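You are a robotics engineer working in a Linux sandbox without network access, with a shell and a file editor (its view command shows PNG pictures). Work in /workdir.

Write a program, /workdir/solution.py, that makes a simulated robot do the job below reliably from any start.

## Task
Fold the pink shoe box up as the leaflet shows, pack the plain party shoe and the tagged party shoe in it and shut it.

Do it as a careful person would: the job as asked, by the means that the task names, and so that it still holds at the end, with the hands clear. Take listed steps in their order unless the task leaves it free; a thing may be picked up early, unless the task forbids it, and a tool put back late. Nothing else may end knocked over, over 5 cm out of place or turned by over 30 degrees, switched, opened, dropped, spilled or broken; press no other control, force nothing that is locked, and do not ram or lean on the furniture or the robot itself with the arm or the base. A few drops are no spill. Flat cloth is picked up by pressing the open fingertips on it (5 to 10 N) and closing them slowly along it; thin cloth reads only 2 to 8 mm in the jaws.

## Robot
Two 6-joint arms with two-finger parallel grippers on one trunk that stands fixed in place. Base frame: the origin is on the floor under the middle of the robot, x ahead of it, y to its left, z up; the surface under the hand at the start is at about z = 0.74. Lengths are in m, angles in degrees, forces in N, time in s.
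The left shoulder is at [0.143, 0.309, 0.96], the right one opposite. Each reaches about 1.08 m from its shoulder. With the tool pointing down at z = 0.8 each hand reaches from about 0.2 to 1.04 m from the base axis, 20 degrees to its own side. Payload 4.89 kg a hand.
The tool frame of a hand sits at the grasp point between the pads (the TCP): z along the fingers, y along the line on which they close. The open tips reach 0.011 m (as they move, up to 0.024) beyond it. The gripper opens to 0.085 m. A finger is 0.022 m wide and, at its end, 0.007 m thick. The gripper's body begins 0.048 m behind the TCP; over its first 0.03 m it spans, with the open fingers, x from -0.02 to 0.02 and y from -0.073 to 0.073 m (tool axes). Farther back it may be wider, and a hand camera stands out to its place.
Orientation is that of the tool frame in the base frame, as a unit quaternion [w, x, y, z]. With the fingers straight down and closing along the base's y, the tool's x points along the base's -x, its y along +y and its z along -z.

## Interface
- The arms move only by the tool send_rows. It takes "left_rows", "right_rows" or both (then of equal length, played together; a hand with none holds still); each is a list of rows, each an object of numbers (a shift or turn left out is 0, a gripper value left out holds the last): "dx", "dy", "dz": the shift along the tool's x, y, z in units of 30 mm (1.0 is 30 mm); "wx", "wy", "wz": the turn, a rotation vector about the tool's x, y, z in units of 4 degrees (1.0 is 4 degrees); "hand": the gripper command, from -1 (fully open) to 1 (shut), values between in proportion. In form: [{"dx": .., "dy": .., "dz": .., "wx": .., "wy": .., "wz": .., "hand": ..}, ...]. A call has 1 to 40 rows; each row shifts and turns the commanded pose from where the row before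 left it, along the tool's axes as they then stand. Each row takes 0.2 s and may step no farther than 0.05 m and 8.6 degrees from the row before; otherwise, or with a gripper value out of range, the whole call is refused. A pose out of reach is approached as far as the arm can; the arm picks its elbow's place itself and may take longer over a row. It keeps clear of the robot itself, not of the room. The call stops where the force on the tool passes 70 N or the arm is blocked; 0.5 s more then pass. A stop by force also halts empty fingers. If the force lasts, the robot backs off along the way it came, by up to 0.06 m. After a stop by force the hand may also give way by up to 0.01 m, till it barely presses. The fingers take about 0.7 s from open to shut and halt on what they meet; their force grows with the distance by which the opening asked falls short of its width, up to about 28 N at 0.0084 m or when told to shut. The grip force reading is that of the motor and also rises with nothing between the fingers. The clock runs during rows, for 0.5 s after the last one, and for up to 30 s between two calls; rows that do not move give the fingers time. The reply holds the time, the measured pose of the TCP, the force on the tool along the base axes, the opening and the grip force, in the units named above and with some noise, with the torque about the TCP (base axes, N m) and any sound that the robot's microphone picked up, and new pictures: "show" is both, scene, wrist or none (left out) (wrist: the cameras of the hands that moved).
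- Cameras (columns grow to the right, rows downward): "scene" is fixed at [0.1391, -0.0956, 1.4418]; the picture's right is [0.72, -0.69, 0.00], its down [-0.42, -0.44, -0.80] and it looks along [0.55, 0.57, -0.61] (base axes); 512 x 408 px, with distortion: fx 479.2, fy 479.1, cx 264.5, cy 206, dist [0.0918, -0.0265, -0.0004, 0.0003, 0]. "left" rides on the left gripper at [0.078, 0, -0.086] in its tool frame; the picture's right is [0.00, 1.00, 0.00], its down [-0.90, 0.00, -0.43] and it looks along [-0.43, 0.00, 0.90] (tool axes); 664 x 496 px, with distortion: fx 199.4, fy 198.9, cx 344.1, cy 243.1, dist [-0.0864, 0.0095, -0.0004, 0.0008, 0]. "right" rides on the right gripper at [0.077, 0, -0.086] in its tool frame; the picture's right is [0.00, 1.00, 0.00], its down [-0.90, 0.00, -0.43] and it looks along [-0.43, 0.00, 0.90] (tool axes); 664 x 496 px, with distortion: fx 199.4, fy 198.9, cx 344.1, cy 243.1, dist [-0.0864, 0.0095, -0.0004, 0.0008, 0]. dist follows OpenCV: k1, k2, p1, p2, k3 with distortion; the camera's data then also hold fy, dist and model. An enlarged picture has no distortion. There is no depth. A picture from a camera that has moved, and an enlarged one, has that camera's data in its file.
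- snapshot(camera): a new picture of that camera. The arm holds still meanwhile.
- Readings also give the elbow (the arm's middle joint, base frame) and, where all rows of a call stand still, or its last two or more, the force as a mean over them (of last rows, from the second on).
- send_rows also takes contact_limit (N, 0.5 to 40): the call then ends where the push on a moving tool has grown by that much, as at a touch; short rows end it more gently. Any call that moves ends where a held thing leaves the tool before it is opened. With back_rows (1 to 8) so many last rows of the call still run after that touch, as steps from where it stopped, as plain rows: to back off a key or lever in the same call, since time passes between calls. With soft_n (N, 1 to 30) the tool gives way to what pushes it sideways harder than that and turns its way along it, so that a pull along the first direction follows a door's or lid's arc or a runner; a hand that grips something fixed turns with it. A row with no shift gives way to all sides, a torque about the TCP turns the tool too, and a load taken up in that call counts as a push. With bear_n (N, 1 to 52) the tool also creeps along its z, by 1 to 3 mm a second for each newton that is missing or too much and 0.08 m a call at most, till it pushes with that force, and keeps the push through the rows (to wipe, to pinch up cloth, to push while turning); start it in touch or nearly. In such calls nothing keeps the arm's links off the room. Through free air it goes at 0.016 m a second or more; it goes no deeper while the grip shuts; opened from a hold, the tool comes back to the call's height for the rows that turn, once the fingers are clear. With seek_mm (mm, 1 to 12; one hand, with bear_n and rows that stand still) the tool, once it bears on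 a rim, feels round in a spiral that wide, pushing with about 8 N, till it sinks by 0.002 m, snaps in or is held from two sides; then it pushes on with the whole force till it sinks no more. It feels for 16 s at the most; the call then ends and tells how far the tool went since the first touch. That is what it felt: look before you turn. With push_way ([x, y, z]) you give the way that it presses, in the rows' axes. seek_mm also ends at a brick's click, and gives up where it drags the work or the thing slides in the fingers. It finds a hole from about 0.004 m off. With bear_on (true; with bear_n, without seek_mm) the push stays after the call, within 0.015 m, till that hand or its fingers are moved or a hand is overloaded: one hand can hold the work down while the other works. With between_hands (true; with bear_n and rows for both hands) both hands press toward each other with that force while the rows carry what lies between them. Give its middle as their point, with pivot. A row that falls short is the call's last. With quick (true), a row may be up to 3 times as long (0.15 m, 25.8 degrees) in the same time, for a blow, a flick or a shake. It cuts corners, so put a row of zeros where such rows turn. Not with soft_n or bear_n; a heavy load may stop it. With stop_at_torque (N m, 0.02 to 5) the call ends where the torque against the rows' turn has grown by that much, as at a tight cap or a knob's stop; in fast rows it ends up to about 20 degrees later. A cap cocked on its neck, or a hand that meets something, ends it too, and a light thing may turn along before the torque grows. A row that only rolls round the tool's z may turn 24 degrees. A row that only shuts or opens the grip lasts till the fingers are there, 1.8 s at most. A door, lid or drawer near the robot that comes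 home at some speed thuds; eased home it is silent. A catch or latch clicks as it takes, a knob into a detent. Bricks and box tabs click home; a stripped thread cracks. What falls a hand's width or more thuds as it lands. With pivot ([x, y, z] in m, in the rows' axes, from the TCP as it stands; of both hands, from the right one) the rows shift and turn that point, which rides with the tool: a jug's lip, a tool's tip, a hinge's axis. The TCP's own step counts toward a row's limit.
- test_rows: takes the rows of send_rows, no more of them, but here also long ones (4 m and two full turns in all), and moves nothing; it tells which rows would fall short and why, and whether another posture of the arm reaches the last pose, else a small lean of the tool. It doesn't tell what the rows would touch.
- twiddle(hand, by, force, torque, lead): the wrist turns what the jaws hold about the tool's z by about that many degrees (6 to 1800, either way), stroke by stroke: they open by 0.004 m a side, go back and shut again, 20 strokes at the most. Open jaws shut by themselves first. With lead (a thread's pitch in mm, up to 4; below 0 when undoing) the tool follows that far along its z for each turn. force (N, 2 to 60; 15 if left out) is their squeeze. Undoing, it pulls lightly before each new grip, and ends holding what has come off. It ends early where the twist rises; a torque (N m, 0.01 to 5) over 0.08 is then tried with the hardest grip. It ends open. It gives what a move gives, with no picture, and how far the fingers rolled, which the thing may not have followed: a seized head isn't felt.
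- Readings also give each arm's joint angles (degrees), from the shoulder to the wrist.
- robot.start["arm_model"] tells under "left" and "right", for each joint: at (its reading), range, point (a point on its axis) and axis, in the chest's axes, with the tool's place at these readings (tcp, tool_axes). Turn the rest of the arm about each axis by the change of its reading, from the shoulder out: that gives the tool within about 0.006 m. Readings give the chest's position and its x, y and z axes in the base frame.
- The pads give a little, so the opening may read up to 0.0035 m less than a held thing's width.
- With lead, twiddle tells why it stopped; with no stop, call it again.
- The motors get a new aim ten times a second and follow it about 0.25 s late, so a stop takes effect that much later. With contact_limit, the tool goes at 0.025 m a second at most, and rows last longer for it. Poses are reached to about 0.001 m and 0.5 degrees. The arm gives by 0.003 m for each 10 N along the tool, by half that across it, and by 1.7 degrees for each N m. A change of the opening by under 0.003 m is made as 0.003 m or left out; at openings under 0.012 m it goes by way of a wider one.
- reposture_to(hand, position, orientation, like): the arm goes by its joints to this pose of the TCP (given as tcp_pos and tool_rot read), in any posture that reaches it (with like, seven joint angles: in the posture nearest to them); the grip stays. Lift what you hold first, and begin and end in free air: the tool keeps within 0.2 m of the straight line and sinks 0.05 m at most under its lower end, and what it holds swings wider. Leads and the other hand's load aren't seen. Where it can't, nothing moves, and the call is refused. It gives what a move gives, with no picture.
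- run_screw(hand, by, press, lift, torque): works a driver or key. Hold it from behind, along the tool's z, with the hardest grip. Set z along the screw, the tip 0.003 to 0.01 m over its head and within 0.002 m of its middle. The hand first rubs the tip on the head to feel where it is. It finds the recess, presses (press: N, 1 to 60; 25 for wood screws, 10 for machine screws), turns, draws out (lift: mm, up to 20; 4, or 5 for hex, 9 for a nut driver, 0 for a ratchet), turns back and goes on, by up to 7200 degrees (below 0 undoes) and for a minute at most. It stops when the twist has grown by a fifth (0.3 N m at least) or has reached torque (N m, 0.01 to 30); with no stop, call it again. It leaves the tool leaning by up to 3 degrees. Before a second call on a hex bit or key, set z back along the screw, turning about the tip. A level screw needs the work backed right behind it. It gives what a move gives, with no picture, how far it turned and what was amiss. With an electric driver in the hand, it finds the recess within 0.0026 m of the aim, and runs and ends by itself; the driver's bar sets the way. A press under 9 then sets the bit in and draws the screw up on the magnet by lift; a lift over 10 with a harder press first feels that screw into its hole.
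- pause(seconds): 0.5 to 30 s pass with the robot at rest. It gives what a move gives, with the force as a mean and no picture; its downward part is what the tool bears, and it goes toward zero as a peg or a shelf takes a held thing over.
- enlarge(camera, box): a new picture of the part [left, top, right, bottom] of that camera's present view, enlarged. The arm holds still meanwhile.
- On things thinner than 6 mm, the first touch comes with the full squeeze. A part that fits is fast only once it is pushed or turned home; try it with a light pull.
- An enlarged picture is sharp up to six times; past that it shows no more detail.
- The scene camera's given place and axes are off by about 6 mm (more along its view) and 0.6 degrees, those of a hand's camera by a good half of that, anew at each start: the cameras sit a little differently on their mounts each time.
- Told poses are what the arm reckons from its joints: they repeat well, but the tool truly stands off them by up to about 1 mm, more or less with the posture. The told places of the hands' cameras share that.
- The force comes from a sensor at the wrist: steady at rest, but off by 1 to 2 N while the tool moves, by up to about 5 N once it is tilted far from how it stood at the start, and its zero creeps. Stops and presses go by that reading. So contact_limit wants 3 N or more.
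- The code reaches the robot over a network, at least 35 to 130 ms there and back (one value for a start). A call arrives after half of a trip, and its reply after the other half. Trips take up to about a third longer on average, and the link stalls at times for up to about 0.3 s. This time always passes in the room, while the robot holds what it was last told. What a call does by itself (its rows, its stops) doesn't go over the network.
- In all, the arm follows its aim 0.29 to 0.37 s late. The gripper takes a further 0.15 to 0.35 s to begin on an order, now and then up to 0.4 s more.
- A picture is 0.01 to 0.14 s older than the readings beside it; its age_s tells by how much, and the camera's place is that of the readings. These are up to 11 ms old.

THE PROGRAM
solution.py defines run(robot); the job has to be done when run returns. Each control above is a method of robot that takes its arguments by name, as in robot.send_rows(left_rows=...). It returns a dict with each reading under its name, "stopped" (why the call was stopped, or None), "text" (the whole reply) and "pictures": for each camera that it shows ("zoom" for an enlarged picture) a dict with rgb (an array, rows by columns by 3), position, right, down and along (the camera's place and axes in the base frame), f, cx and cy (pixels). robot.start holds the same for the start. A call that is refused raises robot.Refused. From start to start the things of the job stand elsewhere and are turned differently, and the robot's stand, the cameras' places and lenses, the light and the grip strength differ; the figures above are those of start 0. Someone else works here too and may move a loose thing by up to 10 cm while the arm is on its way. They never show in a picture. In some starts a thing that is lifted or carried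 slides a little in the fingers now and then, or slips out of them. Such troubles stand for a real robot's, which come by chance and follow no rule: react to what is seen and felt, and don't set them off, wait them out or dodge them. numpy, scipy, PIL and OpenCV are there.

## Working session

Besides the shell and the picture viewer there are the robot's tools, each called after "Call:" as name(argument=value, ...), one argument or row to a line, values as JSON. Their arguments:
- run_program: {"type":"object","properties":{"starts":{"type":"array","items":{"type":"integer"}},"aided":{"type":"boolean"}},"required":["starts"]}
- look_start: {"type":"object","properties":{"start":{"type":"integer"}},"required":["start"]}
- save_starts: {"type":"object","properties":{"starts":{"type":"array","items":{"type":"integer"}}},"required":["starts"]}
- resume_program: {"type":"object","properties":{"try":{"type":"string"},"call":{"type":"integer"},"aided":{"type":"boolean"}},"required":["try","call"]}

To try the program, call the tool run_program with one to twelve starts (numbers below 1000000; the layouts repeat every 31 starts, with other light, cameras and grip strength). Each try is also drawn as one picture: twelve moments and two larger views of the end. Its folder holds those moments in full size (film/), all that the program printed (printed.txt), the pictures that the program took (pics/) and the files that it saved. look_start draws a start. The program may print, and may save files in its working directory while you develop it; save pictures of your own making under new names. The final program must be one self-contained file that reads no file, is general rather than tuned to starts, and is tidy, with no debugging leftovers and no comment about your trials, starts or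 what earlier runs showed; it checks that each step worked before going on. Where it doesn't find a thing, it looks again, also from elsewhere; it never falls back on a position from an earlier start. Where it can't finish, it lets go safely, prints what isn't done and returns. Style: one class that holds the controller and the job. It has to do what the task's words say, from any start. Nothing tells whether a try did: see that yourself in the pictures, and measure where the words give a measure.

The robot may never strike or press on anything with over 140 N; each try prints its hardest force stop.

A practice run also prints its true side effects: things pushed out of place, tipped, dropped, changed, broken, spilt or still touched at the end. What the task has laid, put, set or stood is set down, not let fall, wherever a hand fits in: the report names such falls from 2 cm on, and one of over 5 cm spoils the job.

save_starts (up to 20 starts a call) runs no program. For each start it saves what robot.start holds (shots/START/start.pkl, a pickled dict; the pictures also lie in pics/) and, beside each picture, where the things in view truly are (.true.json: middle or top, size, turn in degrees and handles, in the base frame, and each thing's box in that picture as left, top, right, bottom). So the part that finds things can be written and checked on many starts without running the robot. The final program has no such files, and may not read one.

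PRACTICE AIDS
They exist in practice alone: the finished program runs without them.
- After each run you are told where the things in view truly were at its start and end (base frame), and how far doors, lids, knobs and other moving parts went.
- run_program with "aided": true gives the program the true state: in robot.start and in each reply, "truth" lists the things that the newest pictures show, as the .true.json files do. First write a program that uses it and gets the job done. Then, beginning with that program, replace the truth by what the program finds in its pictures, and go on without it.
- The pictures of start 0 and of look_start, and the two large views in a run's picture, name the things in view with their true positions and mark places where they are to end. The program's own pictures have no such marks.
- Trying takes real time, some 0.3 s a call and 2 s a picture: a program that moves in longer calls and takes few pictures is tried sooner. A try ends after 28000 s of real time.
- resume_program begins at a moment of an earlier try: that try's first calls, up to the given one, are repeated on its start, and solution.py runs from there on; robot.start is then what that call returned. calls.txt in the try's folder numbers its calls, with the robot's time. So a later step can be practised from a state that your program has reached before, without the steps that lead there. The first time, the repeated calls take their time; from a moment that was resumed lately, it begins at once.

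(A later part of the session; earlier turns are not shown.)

```bash
cd /workdir/dev; cat core.py
```

```text
"""Folds the shoe box from its flat blank, packs both shoes and shuts it.

Lengths are in mm, angles in degrees. The box frame has u from the front wall toward the lid, v to the left and z up
from the table; a side is 1 for left and -1 for right.
"""
import re
from contextlib import suppress
from itertools import product

import cv2
import numpy as np
from scipy.spatial.transform import Rotation

HAND = {1: 'left', -1: 'right'}
HANDS = tuple(HAND.values())
U, V, Z = np.eye(3)
TABLE = 740.0
PLACE = ('x', 'y', 'angle')
LID_HINGE = np.array([70.5, 0, 64.3])
FLAPS, EARS_OUT = (-70, 70, -241, 241), (-132, 135, -185, 185)


def vec(*x):
    return np.array(x, float)


def unit(v):
    return np.asarray(v, float) / np.linalg.norm(v)


def sin(a):
    return np.sin(np.radians(a))


def cos(a):
    return np.cos(np.radians(a))


def wrap(a):
    return (a + 180) % 360 - 180


def turn(axis, degrees):
    return cv2.Rodrigues(unit(axis) * np.radians(degrees))[0]


def tool(lean_u=0.0, lean_v=0.0, camera=180.0):
    """Axes of a tool that points down, its back end leaning toward +u and +v, its camera toward an azimuth."""
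    axes = turn(Z, camera) @ np.diag([1, -1, -1])
    lean = np.hypot(lean_u, lean_v)
    return turn(vec(-lean_v, lean_u, 0), lean) @ axes if lean else axes


def swing(first, last, count):
    """Orientations from one to another on which the camera never faces ahead, where the wrist has its stop."""
    ends = []
    for axes in (first, last):
        across = np.cross(-Z, axes[:, 2])
        lean = across * np.arctan2(np.linalg.norm(across), -axes[2, 2]) / max(np.linalg.norm(across), 1e-9)
        x = Rotation.from_rotvec(-lean).apply(axes[:, 0])
        ends.append([*lean, np.arctan2(x[1], x[0]) % (2 * np.pi)])
    way = np.linspace(*ends, count + 1)
    return Rotation.from_rotvec(way[:, :3]) * Rotation.from_rotvec(way[:, 3:] * Z) * Rotation.from_rotvec(np.pi * U)


def finger_reach(gap):
    """How far the fingertips reach beyond the TCP at an opening."""
    return np.sqrt(57.5 ** 2 - (gap / 2 - 5.7) ** 2) - 33.3


class Halted(RuntimeError):
    """A move ended before its goal."""


#CLASS
class Core:
    def __init__(self, robot):
        self.robot = robot
        self.now = robot.start
        self.aim, self.clicks = {}, 0
        self.gap = {h: min(85.0, self.width(h)) for h in HANDS}
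        for h in HANDS:
            self.resync(h)
        self.state = dict.fromkeys(PLACE + tuple(PANELS), 0.0)
        self.loose, self.busy = set(), set()
        self.shoulders = {side: 1000 * np.add(self.now['arm_model'][h]['point'][0], self.now['chest position'])
                          for side, h in HAND.items()}
        self.table, self.shoes, self.packed = dict(left=np.inf, origin=self.origin, axes=self.axes), {}, None
        self.greys = {h: [] for h in HANDS}

    # Moving the hands

    @property
    def origin(self):
        return vec(self.state['x'], self.state['y'], TABLE)

    @property
    def axes(self):
        return turn(Z, self.state['angle'])

    def measured(self, h):
        w, x, y, z = self.now[h + '_tool_rot']
        return 1000 * np.array(self.now[h + '_tcp_pos']), Rotation.from_quat([x, y, z, w]).as_matrix()

    def resync(self, h):
        self.aim[h] = self.measured(h)

    def width(self, h):
        return 1000 * self.now[h + '_gripper_width']

    def tip(self, h):
        p, axes = self.measured(h)
        return self.axes.T @ (p + axes[:, 2] * finger_reach(self.width(h)) - self.origin)

    def force(self, h):
        return self.axes.T @ np.array(self.now[h + '_force'])

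    def pose(self, tip, axes, gap=0.0):
        """The TCP pose that puts the point between the fingertips at a place in the box frame."""
        axes = self.axes @ axes
        return self.origin + self.axes @ np.asarray(tip, float) - axes[:, 2] * finger_reach(gap), axes, gap

    def strain(self, side, pose):
        """By how much a pose takes an arm's wrist too far from its shoulder, too near to it and too near to the room's wall."""
        p, axes, _ = pose
        centre = p - 242 * axes[:, 2] - self.shoulders[side]
        radius = max(np.hypot(*centre[:2]), 134)
        across = turn(Z, np.degrees(np.arctan2(centre[1], centre[0]) + side * np.arcsin(134 / radius))) @ V
        wrist = centre + 100 * unit(np.cross(across, axes[:, 2])) + 134 * side * across
        room = self.table['left'] - (self.shoulders[side] + wrist - self.table['origin']) @ self.table['axes'][:, 1]
        return np.maximum((np.linalg.norm(wrist) - 785, 310 - radius, 65 - room), 0)

    def viewpoint(self, side, tip, axes):
        """A pose to take a picture from, shifted as far as the arm's reach demands."""
        p, axes, gap = pose = self.pose(tip, axes)
        far, near, _ = self.strain(side, pose)
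        return p + (near - far) * unit((p - self.shoulders[side]) * (1, 1, 0)), axes, gap

    def rows(self, paths, step, spin):
        """The rows for each hand, and for each row the number of the pose that it heads for."""
        at = {h: self.aim[h] + (self.gap[h],) for h in paths}
        rows, heads = {h: [] for h in paths}, []
        for i, goal in enumerate(dict(zip(paths, poses)) for poses in zip(*paths.values())):
            count = max(1, *(int(np.ceil(np.linalg.norm(goal[h][0] - at[h][0]) / step - 1e-6)) for h in paths))
            while True:
                turns = {h: swing(at[h][1], goal[h][1], count) for h in paths}
                largest = max(np.degrees((r[:-1].inv() * r[1:]).magnitude().max()) for r in turns.values())
                if largest <= spin:
                    break
                count = int(np.ceil(count * largest / spin))
            for h, r in turns.items():
                shifts = r[:-1].inv().apply((goal[h][0] - at[h][0]) / count / 30)
                twists = (r[:-1].inv() * r[1:]).as_rotvec(degrees=True) / 4
                hands = np.clip(1 - 2 * np.linspace(at[h][2], goal[h][2], count + 1)[1:] / 85, -1, 1)
                rows[h] += [dict(zip(('dx', 'dy', 'dz', 'wx', 'wy', 'wz', 'hand'), values))
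                            for values in np.column_stack([shifts, twists, hands]).tolist()]
            at = goal
            heads += [i] * count
        return rows, heads

    def move(self, paths, step=30.0, spin=8.0, wait=0, retries=4, strict=True, **options):
        """Play a pose or a list of poses for each hand; a strict move that ends early raises Halted.

        Card that slides between the fingers makes the robot stop as if a load had slipped out, and the move goes on.
        """
        paths = {h: p if isinstance(p, list) else [p] for h, p in paths.items()}
        count = max(map(len, paths.values()))
        paths = {h: p + p[-1:] * (count - len(p)) for h, p in paths.items()}
        rows, heads = self.rows(paths, step, spin)
        for h, p in paths.items():
            rows[h] += [{}] * wait
            self.aim[h], self.gap[h] = p[-1][:2], p[-1][2]
        for i in range(0, len(heads) + wait, 40):
            self.now = self.robot.send_rows(**{h + '_rows': r[i:i + 40] for h, r in rows.items()}, **options)
            self.clicks += self.now['text'].count('click')
            stop = self.now['stopped'] or ''
            if stop or 'short by' in self.now['text']:
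                row = re.search(r'row (\d+)', stop)
                head = heads[min(i + int(row.group(1)) - 1, len(heads) - 1)] if row else 0
                for h, p in paths.items():
                    self.resync(h)
                    self.gap[h] = p[head][2]
                if retries and 'left the tool' in stop:
                    return self.move({h: p[head:] for h, p in paths.items()}, step, spin, wait, retries - 1, strict, **options)
                if strict:
                    raise Halted(stop or 'a pose is out of reach')
                return

    def grip(self, h, gap, wait=2):
        self.move({h: self.aim[h] + (gap,)}, wait=wait)

    def shift(self, h, by, **options):
        """Shift a hand that may be pressing on something, and take its aim anew in free air."""
        self.move({h: (self.aim[h][0] + self.axes @ by, self.aim[h][1], self.gap[h])}, strict=False, **options)
        self.resync(h)
        self.busy.discard(h)

    def dwell(self, seconds):
        self.now = self.robot.pause(seconds=seconds)

    def bear(self, h, newtons, seconds, stay=False):
        """Push straight down with a force."""
        for _ in range(4):
            self.now = self.robot.send_rows(**{h + '_rows': [{}] * round(5 * seconds)}, bear_n=newtons, bear_on=stay,
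                                            push_way=(self.aim[h][1].T @ -Z).tolist())
            self.clicks += self.now['text'].count('click')
            self.resync(h)
            if 'left the tool' not in (self.now['stopped'] or ''):
                break

    def press(self, h, tip, axes, newtons):
        """Set the fingertips on a flat part of the card and leave them pressing there."""
        self.move({h: self.pose(tip + 30 * Z, axes)}, step=25, wait=1)
        self.resync(h)
        self.move({h: self.pose(tip + 8 * Z, axes)}, step=25)
        self.bear(h, newtons, 1.6, stay=True)
        self.busy.add(h)

    def lookout(self, side):
        """The pose from which a hand's camera overlooks the box."""
        return self.viewpoint(side, (-10 - 25 * side, 170 * side, 275), tool(-18 - 4 * side))

    def park(self, *sides):
        self.move({HAND[s]: self.lookout(s) for s in sides}, wait=2, strict=False)
        for s in sides:
            self.resync(HAND[s])
            self.busy.discard(HAND[s])

    def retreat(self):
        """Let go of the card and draw both hands back along their fingers."""
        for side, h in HAND.items():
            self.resync(h)
            if self.tip(h)[2] < 240:
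                p, axes = self.aim[h]
                gap = self.width(h) + 14 * (self.width(h) > 1)
                self.move({h: (p - 3 * axes[:, 2], axes, min(gap, 85))}, wait=3, strict=False)
                self.shift(h, -110 * axes[:, 2] @ self.axes)
                self.shift(h, max(0, 275 - self.tip(h)[2]) * Z)
        self.park(1, -1)
```

```bash
cd /workdir/dev; sed -n 1,420p steps.py
```

```text
#CLASS
class Steps(Vision):
    # Handling the card

    def approach(self, hover):
        """Take hands to their hover poses; begin anew where the box has been moved meanwhile."""
        for _ in range(3):
            paths = hover()
            self.move(paths, wait=2)
            state = self.locate([self.snap(h) for h in HANDS if h not in self.busy])
            if state and max(abs(state[key] - self.state[key]) for key in PLACE) < 7:
                return
            self.park(*(side for side, h in HAND.items() if h in paths))
            self.look()
        self.move(hover())

    def attempt(self, step, *arguments):
        try:
            step(*arguments)
        except Halted:
            self.retreat()

    def achieve(self, step, done, failure):
        """Do a step, and again while its check fails."""
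        for _ in range(3):
            self.attempt(step)
            if done():
                return
        raise RuntimeError(failure)

    def expect(self, angles):
        self.state.update(angles)
        self.loose.update(angles)

    def stands(self, name, least):
        self.look(name)
        return self.state[name] >= least

    def against(self, point, normal, axes):
        """The pose in which the shut fingertips touch the card at a point of its middle plane, from the normal's side."""
        stand = 1.3 + 11 * abs(normal @ axes[:, 0]) + 5.5 * abs(normal @ axes[:, 1])
        return self.pose(point + stand * normal, axes)

    def push_arc(self, hinge, out, up, radius, angles, axes):
        """Poses that push a flap, which lies along out and folds toward up, through the angles."""
        return [self.against(hinge + radius * (cos(a) * out + sin(a) * up), sin(a) * out - cos(a) * up, axes)
                for a in angles]

    def hook_arc(self, hinge, out, length, depth, angles, axes):
        """Poses that fold a flap up with a finger that leans outward and reaches so far under its free edge."""
        slope = np.degrees(np.arctan2(-axes[2, 2], -axes[:, 2] @ out)) + 7
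        poses = []
        for a in angles:
            b = max(a, slope)
            edge = hinge + length * (cos(a) * out + sin(a) * Z)
            under = min(depth, (edge[2] - 8) / sin(b))
            poses.append(self.against(edge - under * (cos(b) * out + sin(b) * Z), sin(b) * out - cos(b) * Z, axes))
        return poses

    def lift_edge(self, h, hinge, out, length, axes, newtons, angle):
        """Lift the free edge of a flat flap by the friction of an upright finger that is pushed against it."""
        def at(r, z):
            return self.pose(hinge + (r + 11) * out + z * Z, axes)
        for newtons in (newtons, newtons + 3, newtons + 5):
            self.move({h: [at(length + 9, 40), at(length + 9, 7)]}, step=25, wait=2)
            rest = self.force(h)
            self.move({h: at(length + 9, -4)}, step=2, strict=False, contact_limit=3)
            low, reach = self.tip(h)[2] - 0.5 if self.now['stopped'] else 1, length - newtons / 5
            self.move({h: at(length + 9, low)})
            for _ in range(4):
                self.move({h: at(reach, low)}, step=2, wait=2)
                push = (self.force(h) - rest) @ out
                if push > newtons - 1.5:
                    break
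                reach -= min(4, (newtons - push) / 3)
            centre = (self.tip(h) - hinge) @ out - 11 - length
            rise = np.r_[1:4, 4:10:1.5, 10:angle + 1:2.5]
            self.move({h: [at(centre + (reach - centre) * cos(a), low + (reach - centre) * sin(a)) for a in rise]})
            self.dwell(3)
            load = self.force(h); self.ang('lifted')
            self.move({h: at(length + 14, 0.9 * length * sin(angle))}, step=10, wait=5)
            self.resync(h)
            print(f'lifted {push:.1f} {load - self.force(h)} centre {centre:.1f} low {low:.1f}')
            if np.linalg.norm(load - self.force(h)) > 0.8:
                return

    def pinch_front(self, depth=31):
        """Pinch the front wall with the left hand; returns the tip's place and the tool's axes."""
        tilt = turn(V, np.clip(self.state['front'], 75, 90) - 90)
        tip, axes = vec(-69, 35, 1.3) + (63 - depth) * tilt @ Z, tilt @ tool(0, 0, 90)
        for _ in range(3):
            self.approach(lambda: {'left': self.pose(tip - 90 * axes[:, 2], axes, 35)})
            self.move({'left': self.pose(tip, axes, 35)}, step=20)
            self.move({'left': self.pose(tip, axes)}, wait=3)
            if 1 < self.width('left') < 6:
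                return tip, axes
            self.let_go(tip, axes)
            self.park(1)
            self.look()
        raise RuntimeError('the front wall cannot be gripped')

    def let_go(self, tip, axes):
        self.move({'left': self.pose(tip, axes, 26)}, wait=3)
        self.move({'left': self.pose(tip - 70 * axes[:, 2], axes, 26)})

    def slide(self, goal, depth):
        tip, axes = self.pinch_front(depth)
        paths = {h: [] for h in HANDS}
        for place in np.linspace([self.state[key] for key in PLACE], [goal[key] for key in PLACE], 9):
            self.state.update(zip(PLACE, place))
            paths['left'].append(self.pose(tip + Z, axes))
            paths['right'].append(self.lookout(-1))
        self.move(paths, step=16, wait=2, strict=False)
        self.let_go(tip, axes)
        self.park(1, -1)

    def arrange(self, goal, zones, extremes, wall=400, back=60, depth=31):
        """Slide the box toward a goal, so that the zones (u, u, v, v) are free of shoes and the extremes within reach.

        Each extreme is a side, a place for that hand's fingertips and the tool's two leans.
        """
        table, zones = self.table, np.reshape(zones, (-1, 2, 2))
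        shoes = np.reshape([place[:3] + k * turn(Z, place[3]) @ U for place in self.shoes.values() if place is not None
                            for k in (-62, -20, 20, 58)], (-1, 3))

        def score(state):
            origin, axes = vec(state['x'], state['y'], TABLE), turn(Z, state['angle'])
            local = ((shoes - origin) @ axes)[:, None, :2]
            beyond = np.maximum(zones[..., 0] - local, local - zones[..., 1])
            room = np.linalg.norm(np.maximum(beyond, 0), axis=-1) + np.minimum(beyond.max(-1), 0)
            crowding = np.maximum(38 - room, 0).max(0, initial=0)
            strain = np.ravel([self.strain(side, (origin + axes @ (tip - 24 * tool(*leans)[:, 2]), axes @ tool(*leans), 0))
                               for side, tip, *leans in extremes])
            u, v, _ = (origin - table['origin']) @ table['axes']
            overhang = np.maximum((table['front'] + 120 - u, u - back, v + wall - table['left'], table['right'] + 220 - v), 0)
            away = np.abs(vec(*(state[key] for key in PLACE)) - goal) / (35, 35, 6)
            return -(away @ np.minimum(away, 4) + (crowding @ crowding + strain @ strain) / 50 + overhang @ overhang / 10)
        for _ in range(3):
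            best = climb(score, self.state, dict(x=24, y=24, angle=6), 4)
            print('arrange', goal, vec(*(self.state[k] for k in PLACE)), round(score(self.state), 1), '->', vec(*(best[k] for k in PLACE)), round(score(best), 1))
            if score(best) - score(self.state) < 1.5:
                return
            self.attempt(self.slide, best, depth)
            self.look()

    # Folding the tray

    def raise_front(self):
        """Lift the front wall's edge, reach under it and bend it over until it stands by itself."""
        hinge, hook = min(((vec(-69, 30 + slew, 1.3), turn(Z, -slew) @ tool(-35, 0, 270)) for slew in (0, 15, 30, 45, 55)),
                          key=lambda way: self.strain(1, self.pose(way[0] + (-86, 0, 29), way[1])).sum())
        spot, holder = min(((vec(50, v, 2.6), tool(0, lean)) for v, lean in ((-40, -30), (-85, -35), (-140, -40))),
                           key=lambda way: self.strain(-1, self.pose(*way)).sum())
        lifter, beside = tool(0.5), hinge[1] * V
        self.approach(lambda: {'left': self.pose((-152, 0, 90), lifter), 'right': self.pose(spot + (0, -20, 87), holder)})
        self.press('right', spot, holder, 40)
        if self.state['front'] < 15:
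            self.lift_edge('left', vec(-69, -25, 0), -U, 63, lifter, 18, 50)
        self.move({'left': [self.pose(beside + (-155, 0, 30), hook), self.pose(beside + (-145, 0, 8), hook)]})
        self.move({'left': self.hook_arc(hinge, -U, 63, 15, range(10, 131, 10), hook)}, step=7)
        self.move({'left': self.push_arc(hinge, -U, Z, 50, (140, 150, 160), hook)}, step=5)
        self.dwell(12); self.say('front bent'); self.ang()
        self.move({'left': [*self.push_arc(hinge, -U, Z, 50, (140, 120, 100, 80, 70), hook),
                            self.pose(beside + (-105, 0, 100), hook)]}, step=12)
        self.shift('right', vec(0, -40, 100))
        self.park(1, -1)
        self.expect({'front': 88, 'left front ear': -27, 'right front ear': -27})

    def raise_back(self):
        """Bring the right hand under the lid, and with it bend the back wall over until it stands by itself."""
        under, hinge = tool(4, -51, 120), vec(69, -58, 1.3)
        if self.state['back'] < 35:
            tip, axes = self.pinch_front()
            self.move({'right': [self.pose((120, -130, 190), tool(0, -35, 150)), self.pose((285, -140, 150), under)]})
            pivot, tilts = vec(-67, 238, 0), [turn(U, -24 * k) @ turn(V, -5 * k) for k in np.linspace(0, 1, 5)]
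            roll = [self.pose(pivot + tilt @ (tip - pivot), tilt @ axes) for tilt in tilts]
            self.move({'left': roll}, step=8, wait=1); self.heights()
            self.move({'right': [self.pose((285, -115, 80), under), self.pose((285, -57, 40), under)]}, step=20); self.heights()
            self.move({'left': roll[::-1]}, step=8); self.heights()
            self.let_go(tip, axes)
            self.move({'left': self.pose((-15, -20, 100), tool(-20))})
            self.press('left', vec(-15, -20, 2.6), tool(-20), 35)
            self.move({'right': self.push_arc(hinge, U, Z, 218, range(20, 106, 5), under)}, step=20)
            self.dwell(4)
            self.move({'right': self.push_arc(hinge, U, Z, 218, range(100, 39, -10), under)}, step=25)
            self.shift('left', 110 * Z)
        else:
            self.move({'right': [self.pose((130, -260, 230), tool(0, -35, 150)), self.pose((250, -200, 170), under),
                                 *self.push_arc(hinge, U, Z, 218, [40], under)]})
        self.move({'left': self.pose((-10, 205, 100), tool(-25, 10, 135))})
        self.press('left', vec(-10, 205, 2.6), tool(-25, 10, 135), 35)
        sweep = []
        for a in range(50, 141, 10):
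            k = np.interp(a, (90, 140), (0, 1))
            axes = tool(4 + 11 * k, 31 * k - 51, 120)
            sweep += self.push_arc(hinge + 28 * k * V, U, Z, 218, [a], axes)
        self.move({'right': sweep}, step=20)
        hinge = hinge + 28 * V
        self.move({'right': self.push_arc(hinge, U, Z, 52, [138], axes)}, step=8)
        self.move({'right': self.push_arc(hinge, U, Z, 52, (145, 152, 160, 168), axes)}, step=4)
        self.dwell(12); self.say('back bent'); self.ang('back bent')
        back = [self.push_arc(hinge, U, Z, 52, [a], tool(np.interp(a, (85, 140), (45, 15)), -30, 120))[0] for a in range(150, 79, -10)]
        self.move({'right': back + [self.pose((130, -190, 70), tool(30, -30, 120)), self.pose((90, -250, 190), tool(0, -30, 150))]}, step=20)
        self.shift('left', 110 * Z)
        self.park(1, -1)
        self.expect({'back': 92, 'lid': 0, 'left back ear': -35, 'right back ear': -35})

    def hold_base(self, side):
        axes = tool(0, side * 15, 180 - 90 * side)
        if HAND[side] not in self.busy:
            self.approach(lambda: {HAND[side]: self.pose((-40, side * 90, 120), axes)})
            self.press(HAND[side], vec(-4, side * 40, 2.6), axes, 40)
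            self.look()

    def leave_base(self, side):
        self.shift(HAND[side], 25 * Z)
        self.shift(HAND[side], vec(-35, side * 40, 95))
        self.park(side)

    def ear_path(self, side, end, angles):
        hinge, poses = vec(end * 69, side * 105, 24), []
        for a in angles:
            if end > 0:
                axes = tool(np.interp(a, (-30, 60), (4, -23)), side * np.interp(a, (40, 110), (27, 15)),
                            180 - side * np.interp(a, (40, 100), (90, 0)))
                radius = np.interp(a, (40, 90), (60, 46))
            else:
                axes = tool(np.interp(a, (70, 130), (-12, 5)), side * 15)
                radius = np.interp(a, (0, 70), (54, 46))
            poses += self.push_arc(hinge, side * V, -end * U, radius, [a], axes)
        return poses

    def fold_ear(self, side, end, name):
        """Bend an ear so far in that it springs back to the line of the side wall."""
        self.hold_base(-side)
        h, out, up, ahead = HAND[side], side * self.axes @ V, 75 * Z, self.axes @ U
        path = self.ear_path(side, end, range(-50 - 10 * (end > 0), 161, 10))
        p, axes, _ = path[0]
        self.move({h: [(p + 1.6 * up + 65 * out - 50 * (end + 1) * ahead, axes, 0), (p + 0.7 * up + 55 * out, axes, 0),
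                       (p + 25 * out, axes, 0), path[0]]})
        self.move({h: path}, step=12)
        self.dwell(10); self.say('ear')
        back = self.ear_path(side, end, range(150, 89, -10))
        p, axes, _ = back[-1]
        self.move({h: back + [(p + 28 * out, axes, 0), (p + 45 * out + up - 20 * ahead, axes, 0)]}, step=15)
        self.park(side)
        self.expect({name: 88})

    def roll_path(self, side):
        """Poses in which one finger stands a side wall up and rolls it over while the other comes to lie behind it."""
        out, poses = side * V, []

        def way(angle):
            return cos(angle) * out + sin(angle) * Z

        def add(point, facing, lean, slant, gap=0, behind=None):
            axes, across, normal = turn(U, -side * lean) @ tool(-slant), way(-lean), way(facing - 90)
            finger = point + slant * U + normal * (1.3 + 11 * abs(normal @ axes[:, 0]) + 2.5 * abs(normal @ across))
            if behind:
                gap = (109.6 + behind - finger @ out) / cos(lean) - 3.5
            poses.append(self.pose(finger + (3.5 + gap / 2) * across, axes, gap))
        for outer, top, inner, radius, *hand in (
                (0, 0, 40, 27, 35, 15), (6, 5, 48, 26, 35, 15), (18, 8, 52, 26, 35, 15), (32, 8, 54, 26, 33, 20),
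                (46, 8, 54, 27, 30, 26, 10), (60, 8, 54, 28, 27, 32, 25), (75, 8, 54, 29, 24, 37, 40),
                (90, 10, 55, 31, 20, 37, 55), (90, 30, 55, 33, 20, 37, 50), (90, 48, 56, 35, 18, 37, 0, 12),
                (90, 65, 57, 37, 13, 37, 0, 9), (90, 78, 60, 39, 7, 37, 0, 6), (90, 86, 68, 40, 2, 37, 0, 4),
                (90, 88, 79, 40, 0, 37, 0, 2)):
            facing = outer + top + inner
            add(108.3 * out + 1.3 * Z + 63.2 * way(outer) + 6.7 * way(outer + top) + radius * way(facing), facing, *hand)
        return poses

    def fold_side(self, side):
        """Stand a side wall up, roll it over the ears and press it down until its tabs click."""
        h, lifter, astride = HAND[side], tool(camera=270), tool(-37)
        self.hold_base(-side)
        self.move({h: self.pose((-4, side * 250, 110), lifter)})
        self.lift_edge(h, vec(-4, side * 177, 0), side * V, 61.2, lifter, 15, 68); self.ang('rest')
        path = self.roll_path(side)
        axes = self.axes.T @ path[0][1]
        self.move({h: [self.pose((15, side * 265, 50), axes), self.pose((15, side * 245, 14), axes), path[0]]}, step=15)
        self.move({h: path[1:8]}, step=10)
        self.move({h: path[8:]}, step=5); self.ang('rolled')
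        self.move({h: self.pose((37, side * 105, 26), astride, 14)}, wait=2)
        self.leave_base(-side)
        self.busy.add(h)
        self.clicks = 0
        self.expect({f'{h} {part}': 90 for part in ('outer', 'top', 'inner')})
        for gap, newtons in ((7.5, 40), (4.5, 50), (7.5, 52), (1, 52)):
            self.grip(h, gap)
            self.bear(h, newtons, 4); self.say(f'pressed {self.clicks}', [h]); self.ang()
            if self.clicks:
                break
        else:
            self.hold_base(-side)
        self.move({h: self.pose(self.tip(h) + 3 * Z, astride, 26)}, wait=3)
        self.move({h: self.pose((-20, side * 105, 110), astride, 26)})
        self.park(side)

    def locked(self, h):
        """Whether a side wall stands rolled over; from then on it holds the ears and the other walls square."""
        parts = [f'{h} {part}' for part in ('outer', 'top', 'inner')]
        self.state.update(dict.fromkeys(parts, 90))
        if self.stands(parts[0], 80):
            fixed = ['front', 'back', f'{h} front ear', f'{h} back ear', *parts]
            self.state.update(dict.fromkeys(fixed, 90))
            self.loose -= set(fixed)
            return True
        self.expect(dict.fromkeys(parts, self.state[parts[0]]))
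        self.look(*parts)
        return False

    def build_side(self, side):
        h = HAND[side]
        for end, name in ((1, h + ' back ear'), (-1, h + ' front ear')):
            self.achieve(lambda: self.fold_ear(side, end, name), lambda: self.stands(name, 50), f'the {name} does not stay in')
        self.achieve(lambda: self.fold_side(side), lambda: self.locked(h), f'the {h} wall is not locked')

    # Packing the shoes

    def holding(self, place, hand, gap=0.0, back=0.0):
        """The pose of a hand, with the axes given in the shoe's own, that holds by its waist a shoe at a place."""
        place = vec(*place)
        shoe = turn(Z, place[3]) @ turn(V, place[4])
        axes = shoe @ hand
        return self.pose(place[:3] + shoe @ vec(-8, 0, 18) - back * axes[:, 2], axes, 46)[:2] + (gap,)

    def stance(self, side, place):
        """The least lean toward the heel, and cant, with which an arm reaches a shoe and then the box."""
        def cost(lean, cant):
            poses = (self.holding(place, tool(-lean, -cant)), self.holding(place + (0, 0, 50, 0, 0), tool(-lean, -cant), back=60),
                     self.holding((-20, 0, 84, -90 * side, 0), tool(-lean)))
            return abs(lean - place[4]) + 2 * cant + np.max([self.strain(side, pose) for pose in poses], 0).sum()
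        return min(product(range(0, 50, 5), range(0, 25, 5)), key=lambda angles: cost(*angles))

    def shoe_in_box(self, views):
        """The place of a shoe, other than the one packed before, that stands lengthwise in the box, or None."""
        places = product(range(-40, 41, 8), (-16, 0, 16), [2.6], (-105, -90, -75, 75, 90, 105), [0])
        place = self.find_shoe(views, self.in_base([*places]), 0.8)
        return None if place is None else self.in_box(place)

    def seek_shoe(self, side):
        """Look for a shoe on its side of the table, from several places if need be, and last in, on and against the box."""
        h, views = HAND[side], []
        for u, v, lean in ((130, 270, 25), (-20, 260, 10), (200, 230, 10)):
            self.move({h: self.viewpoint(side, (u, side * v, 275), tool(-lean))}, wait=2, strict=False)
            views.append(self.snap(h))
            place = self.find_shoe(views, self.table_places(side), 1.2)
            if place is not None:
                return self.in_box(place)
        self.park(side)
        views = self.look()
        for side, h in HAND.items():
            self.move({h: self.viewpoint(side, (-45, side * 50, 215), tool(-20))}, wait=2, strict=False)
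            views.append(self.snap(h))
            self.park(side)
        places = [(u, v, z, heading, pitch) for u, v, heading in product(range(-90, 51, 14), range(-168, 169, 14), range(0, 360, 20))
                  for z, pitch in ((2, 0), (35, -25), (35, 25), (48, -38), (48, 38), (66, 0))]
        place = self.find_shoe(views, self.in_base(places), 0.9, level=False)
        if place is None:
            raise RuntimeError('a shoe cannot be found')
        return self.in_box(place)

    def hover_over(self, side, place):
        """Hover over a shoe, one on the table until it is seen where it was expected; returns its place and the stance."""
        for _ in range(4):
            lean, cant = self.stance(side, place); print('stance', lean, cant)
            hover = {HAND[side]: self.holding(place + (0, 0, 50, 0, 0), tool(-lean, -cant), 80, 60)}
            self.move(hover, wait=2)
            if place[2] > 1:
                return place, lean, cant
            near = [place * (1, 1, 0, 0, 0) + (u, v, 0, heading, 0)
                    for u, v, heading in product(range(-120, 121, 15), range(-120, 121, 15), range(0, 360, 20))]
            seen = self.find_shoe([self.snap(HAND[side])], self.in_base(near), 1.3)
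            expected, place = place, self.seek_shoe(side) if seen is None else self.in_box(seen)
            if np.abs(wrap(place - expected)).max() < 15:
                self.move(hover)
                return place, lean, cant
        raise Halted('a shoe is not where it was seen')

    def set_down(self, h, place, hand):
        """Lower the shoe by feel; tells whether it came all the way."""
        pose = self.holding(place, hand)
        self.move({h: pose}, step=8, wait=1, retries=0, strict=False, contact_limit=6); self.say('down', [h])
        return self.measured(h)[0][2] < pose[0][2] + 10

    def stow(self, side, place, u, height):
        """Grip a shoe and carry it round the lid's wing, across the side wall and down into the box."""
        place, lean, cant = self.hover_over(side, place)
        h, gap, heading = HAND[side], 56 if place[2] > 1 else 80, -90 * side
        hand, canted = tool(-lean), tool(-lean, -cant)
        self.move({h: self.holding(place, canted, gap, 45)}, wait=3 * (gap < 80))
        self.move({h: self.holding(place, canted, gap)}, step=8, contact_limit=10)
        self.move({h: self.holding(place, canted)}, wait=4); self.say('fetched', [h])
        if not 30 < self.width(h) < 54:
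            raise Halted('a shoe is not gripped')
        way = [(40, side * 255, 12, 0, 0), (-25, side * 235, 40, 0, 0), (-35, side * 190, 84, heading / 3, 0),
               (-30, side * 100, 84, heading, 0), (min(u, -12), 0, 84, heading, 0)]
        at_box = abs(place[1]) < 170 and place[0] < 70
        self.move({h: self.holding(place + (0, 0, 84 if at_box else 12, 0, 0), canted)}, retries=0)
        self.carry(h, [self.holding(step, hand) for step in way[4 * at_box:]])
        self.state = self.locate([self.snap(HAND[-side])]) or self.state
        self.move({h: self.holding((u, 0, 72, heading, 0), hand)}, wait=1, retries=0)
        place = vec(u, 0, 2.6 + height, heading, 0)
        if not self.set_down(h, place, hand):
            self.move({h: [self.holding(step, hand) for step in way[::-1]]}, step=20, retries=0)
            place = way[0] - vec(0, 0, 14, 0, 0)
            self.set_down(h, place, hand)
        self.grip(h, 54, 3)
        self.move({h: [self.holding(place + (0, 0, 42, 0, 0), hand, 54), self.holding(place + (-10, 0, 88, 0, 0), hand, 54)]}, step=15)

    def carry(self, h, path):
        self.move({h: path}, step=20, wait=2, retries=0)

    def release(self, h):
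        """Open a hand and lift it; a shoe that it still holds is first set down by feel."""
        if self.width(h) > self.gap[h] + 25:
            self.shift(h, -self.tip(h)[2] * Z, step=8, contact_limit=6)
        self.grip(h, max(56, self.gap[h]))
        self.shift(h, 100 * Z)
```

```bash
cd /workdir/dev; sed -n 420,600p steps.py
```

```text
    def pack(self, side, u, height):
        place = None
        for _ in range(5):
            try:
                self.stow(side, self.seek_shoe(side) if place is None else place, u, height)
            except Halted:
                self.release(HAND[side])
            self.park(side)
            place = self.shoe_in_box(self.look()); self.shoe_truth()
            if place is not None and place[0] > u - 12 and abs(place[1]) < 22:
                del self.shoes[side]
                return
        raise RuntimeError('a shoe is not in the box')

    def at_back(self):
        """Whether the first shoe stands at the back wall; from then on it is left out of the search for shoes."""
        place = self.shoe_in_box(self.look())
        self.packed = place if place is not None and place[0] > 24 else None
        return self.packed is not None

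    def push_back(self):
        """Open the fingers between the front wall and the first shoe, which so slides to the back wall."""
        axes = tool(7, 0, 90)
        self.approach(lambda: {'left': self.pose((-44, 0, 125), tool(0, 0, 90))})
        self.move({'left': [self.pose((-44, 0, 60), axes), self.pose((-48, 0, 21), axes)]}, step=15, contact_limit=10)
        self.move({'left': [self.pose((gap / 2 - 48, 0, 21 - gap / 15), axes, gap) for gap in range(6, 64, 7)]}, wait=3); self.say('spread')
        self.move({'left': self.pose((-20, 0, 19), axes, 40)}, wait=2)
        self.move({'left': self.pose((-30, 0, 125), tool(0, 0, 90), 40)})
        self.park(1)

    # Shutting the lid

    def fold_tuck(self):
        """Pinch the tuck flap and twist it toward the box."""
        def at(angle, gap=0.0, reach=27, down=0.0, aside=0.0):
            tilt = turn(V, -angle)
            return self.pose(vec(72, aside, 198.8 - down) + reach * tilt @ Z, tilt @ tool(0, 0, 90), gap)
        self.approach(lambda: {'left': self.pose((-10, 170, 250), tool(-10, 5, 120), 60)})
        self.move({'left': [at(8, 60, aside=135), at(8, 60)]})
        self.move({'left': at(8)}, wait=3)
        self.move({'left': [at(a, down=1.5) for a in range(10, 101, 10)]}, spin=5)
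        self.dwell(4); self.say('tuck')
        self.move({'left': [at(a, down=0.5) for a in range(100, 54, -9)]}, spin=5)
        self.move({'left': at(55, 40)}, wait=3)
        self.move({'left': at(55, 40, 85)})
        self.park(1)
        self.expect({'tuck': 47})

    def wing_grip(self, side, wing, lid=0.0, gap=0.0, back=0.0):
        """The pose of a hand that pinches a wing of the lid."""
        twist, shut = turn(Z, side * wing), turn(V, -lid)
        axes = twist @ tool(0, side * 25, 180 - 90 * side)
        tip = vec(0, side * 97, 72) + twist @ (side * 38 * V) - back * axes[:, 2]
        return self.pose(LID_HINGE + shut @ tip - np.interp(lid, (0, 15), (0.5, 2)) * Z, shut @ axes, gap)

    def enter_wings(self):
        """Pinch both wings, twist them in and lower the lid by them until they are between the side walls."""
        def both(*poses):
            return {h: [self.wing_grip(side, *pose) for pose in poses] for side, h in HAND.items()}
        self.approach(lambda: {h: self.pose((0, side * 190, 220), tool(0, side * 15, 180 - 60 * side), 50)
                               for side, h in HAND.items()})
        wing, lid = np.mean([self.state[h + ' wing'] for h in HANDS]), self.state['lid']
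        self.move(both((wing, lid, 50, 70), (wing, lid, 50)), step=18)
        self.move(both((wing, lid)), wait=3)
        self.expect({'left wing': 50, 'right wing': 50})
        if not all(1 < self.width(h) < 6 for h in HANDS):
            raise Halted('a wing is not gripped')
        self.move(both(*((wing, a) for a in np.linspace(lid, 0, 6)), *((a,) for a in np.linspace(wing, 95, 6))), spin=5); self.say('wings'); self.ang()
        self.move(both(*((np.interp(a, (30, 45), (95, 90)), a) for a in range(0, 46, 5))), spin=3); self.say('lid'); self.ang()

    def leave_wing(self, side):
        self.move({HAND[side]: self.wing_grip(side, 90, 45, 18)}, wait=3)
        self.move({HAND[side]: self.wing_grip(side, 90, 45, 18, 75)}, step=15)

    def claw(self, lid, tuck, gap, lift=0.0):
        """The pose of the left hand with one fingertip on the tuck flap and the other over the lid."""
        along = turn(V, -lid - tuck) @ Z
        finger = LID_HINGE + turn(V, -lid) @ vec(0, 20, 134.5) + 27 * along + 3.3 * np.cross(V, along) + lift * Z
        return self.pose(finger + (gap / 2 + 2) * turn(V, -31) @ U, tool(-31, 0, 90), gap)

    def lid_push(self, lid, gap, lift=0.0):
        """The pose of the left hand with its far fingertip on the lid."""
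        finger = LID_HINGE + turn(V, -lid) @ vec(1.3, 20, 108) + lift * Z
        return self.pose(finger - gap / 2 * turn(V, -31) @ U, tool(-31, 0, 90), gap)

    def enter_tuck(self):
        """Take the lid over from the wings, back the box with the right hand and steer the flap behind the front wall."""
        stop = tool(8, -10, 330)
        self.leave_wing(1)
        self.move({'left': self.pose((-150, 120, 190), tool(-50, 8, 150))}, wait=2)
        self.state.update({'lid': 45, 'left wing': 88, 'right wing': 88})
        self.loose, self.busy = set(), {'right'}
        self.look()
        self.move({'left': [self.pose((-100, 50, 210), tool(-31, 0, 90), 50), self.claw(45, 47, 50, 20)]})
        self.move({'left': self.claw(45, 47, 50)}, step=8, wait=1); self.say('touch')
        self.leave_wing(-1); self.ang('right free')
        self.move({'right': [self.pose((-110, -200, 140), tool(-45, -10, 200)), self.pose((20, -200, 150), tool(0, -8, 270)),
                             self.pose((115, -170, 110), stop), self.pose((105, -10, 60), stop), self.pose((97, -10, 38), stop)]})
        self.move({'right': self.pose((80, -10, 38), stop)}, step=5); self.say('stop'); self.ang()
        tip_in = ((48, 58, 50), (52, 70, 50), (55, 82, 50))
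        curl = ((57, 95, 46), (58, 108, 38), (60, 121, 30))
        sink = ((65, 120, 31), (70, 116, 34))
        for phase in (tip_in, curl, sink):
            self.move({'left': [self.claw(*angles) for angles in phase]}, step=5, wait=1); self.say('tuck'); self.ang()
        self.move({'left': [self.lid_push(70 + k / 2, 34 + 4 * k) for k in range(1, 6)]}, wait=2); self.say('open'); self.ang()
        self.move({'right': [self.pose((105, -10, 50), stop), self.pose((105, -60, 190), tool(0, -10, 300))]})
        self.park(-1)

    def close_lid(self):
        if self.state['lid'] < 45:
            self.enter_wings()
            self.enter_tuck()
        elif self.state['tuck'] > 75:
            self.approach(lambda: {'left': self.lid_push(60, 54, 30)})
        else:
            raise RuntimeError('the tuck flap is outside the box')
        self.move({'left': [self.lid_push(lid, 54) for lid in (74, 78, 82, 86, 89, 92)]}, step=5); self.say('shut'); self.ang()
        self.dwell(10)
        self.move({'left': self.lid_push(92, 54, 80)}, step=8)

    def is_shut(self):
        """Look across the lid from both sides: it has to lie flat, its flap inside."""
        self.move({h: self.viewpoint(side, (-50, side * 160, 165), tool(-43, side * 20, 180 - 25 * side))
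                   for side, h in HAND.items()}, wait=2, strict=False)
        flaps = {'lid': 90, 'tuck': 90, 'left wing': 88, 'right wing': 88}
        self.expect(flaps)
        views = self.look(*flaps)
        self.park(1, -1); print('excess', self.excess({**self.state, **flaps}, views))
        return self.excess({**self.state, **flaps}, views) < 20

    # The job

    def walls(self):
        self.achieve(self.raise_front, lambda: self.stands('front', 65), 'the front wall does not stand')
        self.arrange((630, 10, -45), [FLAPS, EARS_OUT, (132, 323, -150, 150)],
                     [(-1, (285, -140, 150), 4, -51), (-1, (87, -30, 51), 45, -30), (1, (-15, -20, 100), -20, 0)], back=-12)
        self.achieve(self.raise_back, lambda: self.stands('back', 80), 'the back wall does not stand')

    def right_side(self):
        self.arrange((640, 0, -46), [FLAPS, EARS_OUT, (-45, 40, -330, -230)],
                     [(-1, (15, -265, 50), -16, -34), (-1, (-20, -105, 110), -37, 0), (-1, (127, -179, 76), 4, -27)])
        self.build_side(-1)

    def left_side(self):
        self.arrange((590, -20, -22), [(-70, 70, -112, 241), (-132, 135, 0, 185), (-45, 40, 230, 330)],
                     [(1, (15, 265, 50), -16, 34), (1, (127, 179, 76), 4, 27), (-1, (-4, -40, 36), 0, -15)], wall=455)
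        self.build_side(1)

    def shoes_in(self):
        self.arrange((620, 0, -42), [(-80, 230, -170, 170)], [(-1, (-29, -8, 100), 0, -15), (1, (-25, 235, 58), -40, 0)])
        self.pack(1, -5, 0)
        self.achieve(self.push_back, self.at_back, 'the first shoe is not at the back')
        self.pack(-1, -29, 8)

    def shut(self):
        self.arrange((575, -10, -22), [], [(1, (-160, 120, 190), -50, 8), (1, (-88, 97, 112), -70, 0), (1, (35, 0, 198), -91, 0),
                                           (-1, (-120, -200, 140), -45, -10), (-1, (95, -10, 60), 8, -10)], wall=430, depth=15)
        self.achieve(self.fold_tuck, lambda: self.stands('tuck', 30), 'the tuck flap is not folded')
        self.achieve(self.close_lid, self.is_shut, 'the lid is not shut')

    def work(self):
        stages = [(self.calibrate, 'finding the blank'), (self.walls, 'the front and back walls'),
                  (self.right_side, 'the right wall'), (self.left_side, 'the left wall'),
                  (self.shoes_in, 'packing the shoes'), (self.shut, 'shutting the lid')]
        try:
            while stages:
                stages[0][0]()
                del stages[0]
            print('The box is folded, packed and shut.')
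        except (RuntimeError, self.robot.Refused) as error:
            print(f'Stopped: {error}. Not done: {", ".join(name for _, name in stages)}.')
            with suppress(RuntimeError, self.robot.Refused):
                self.retreat()
```

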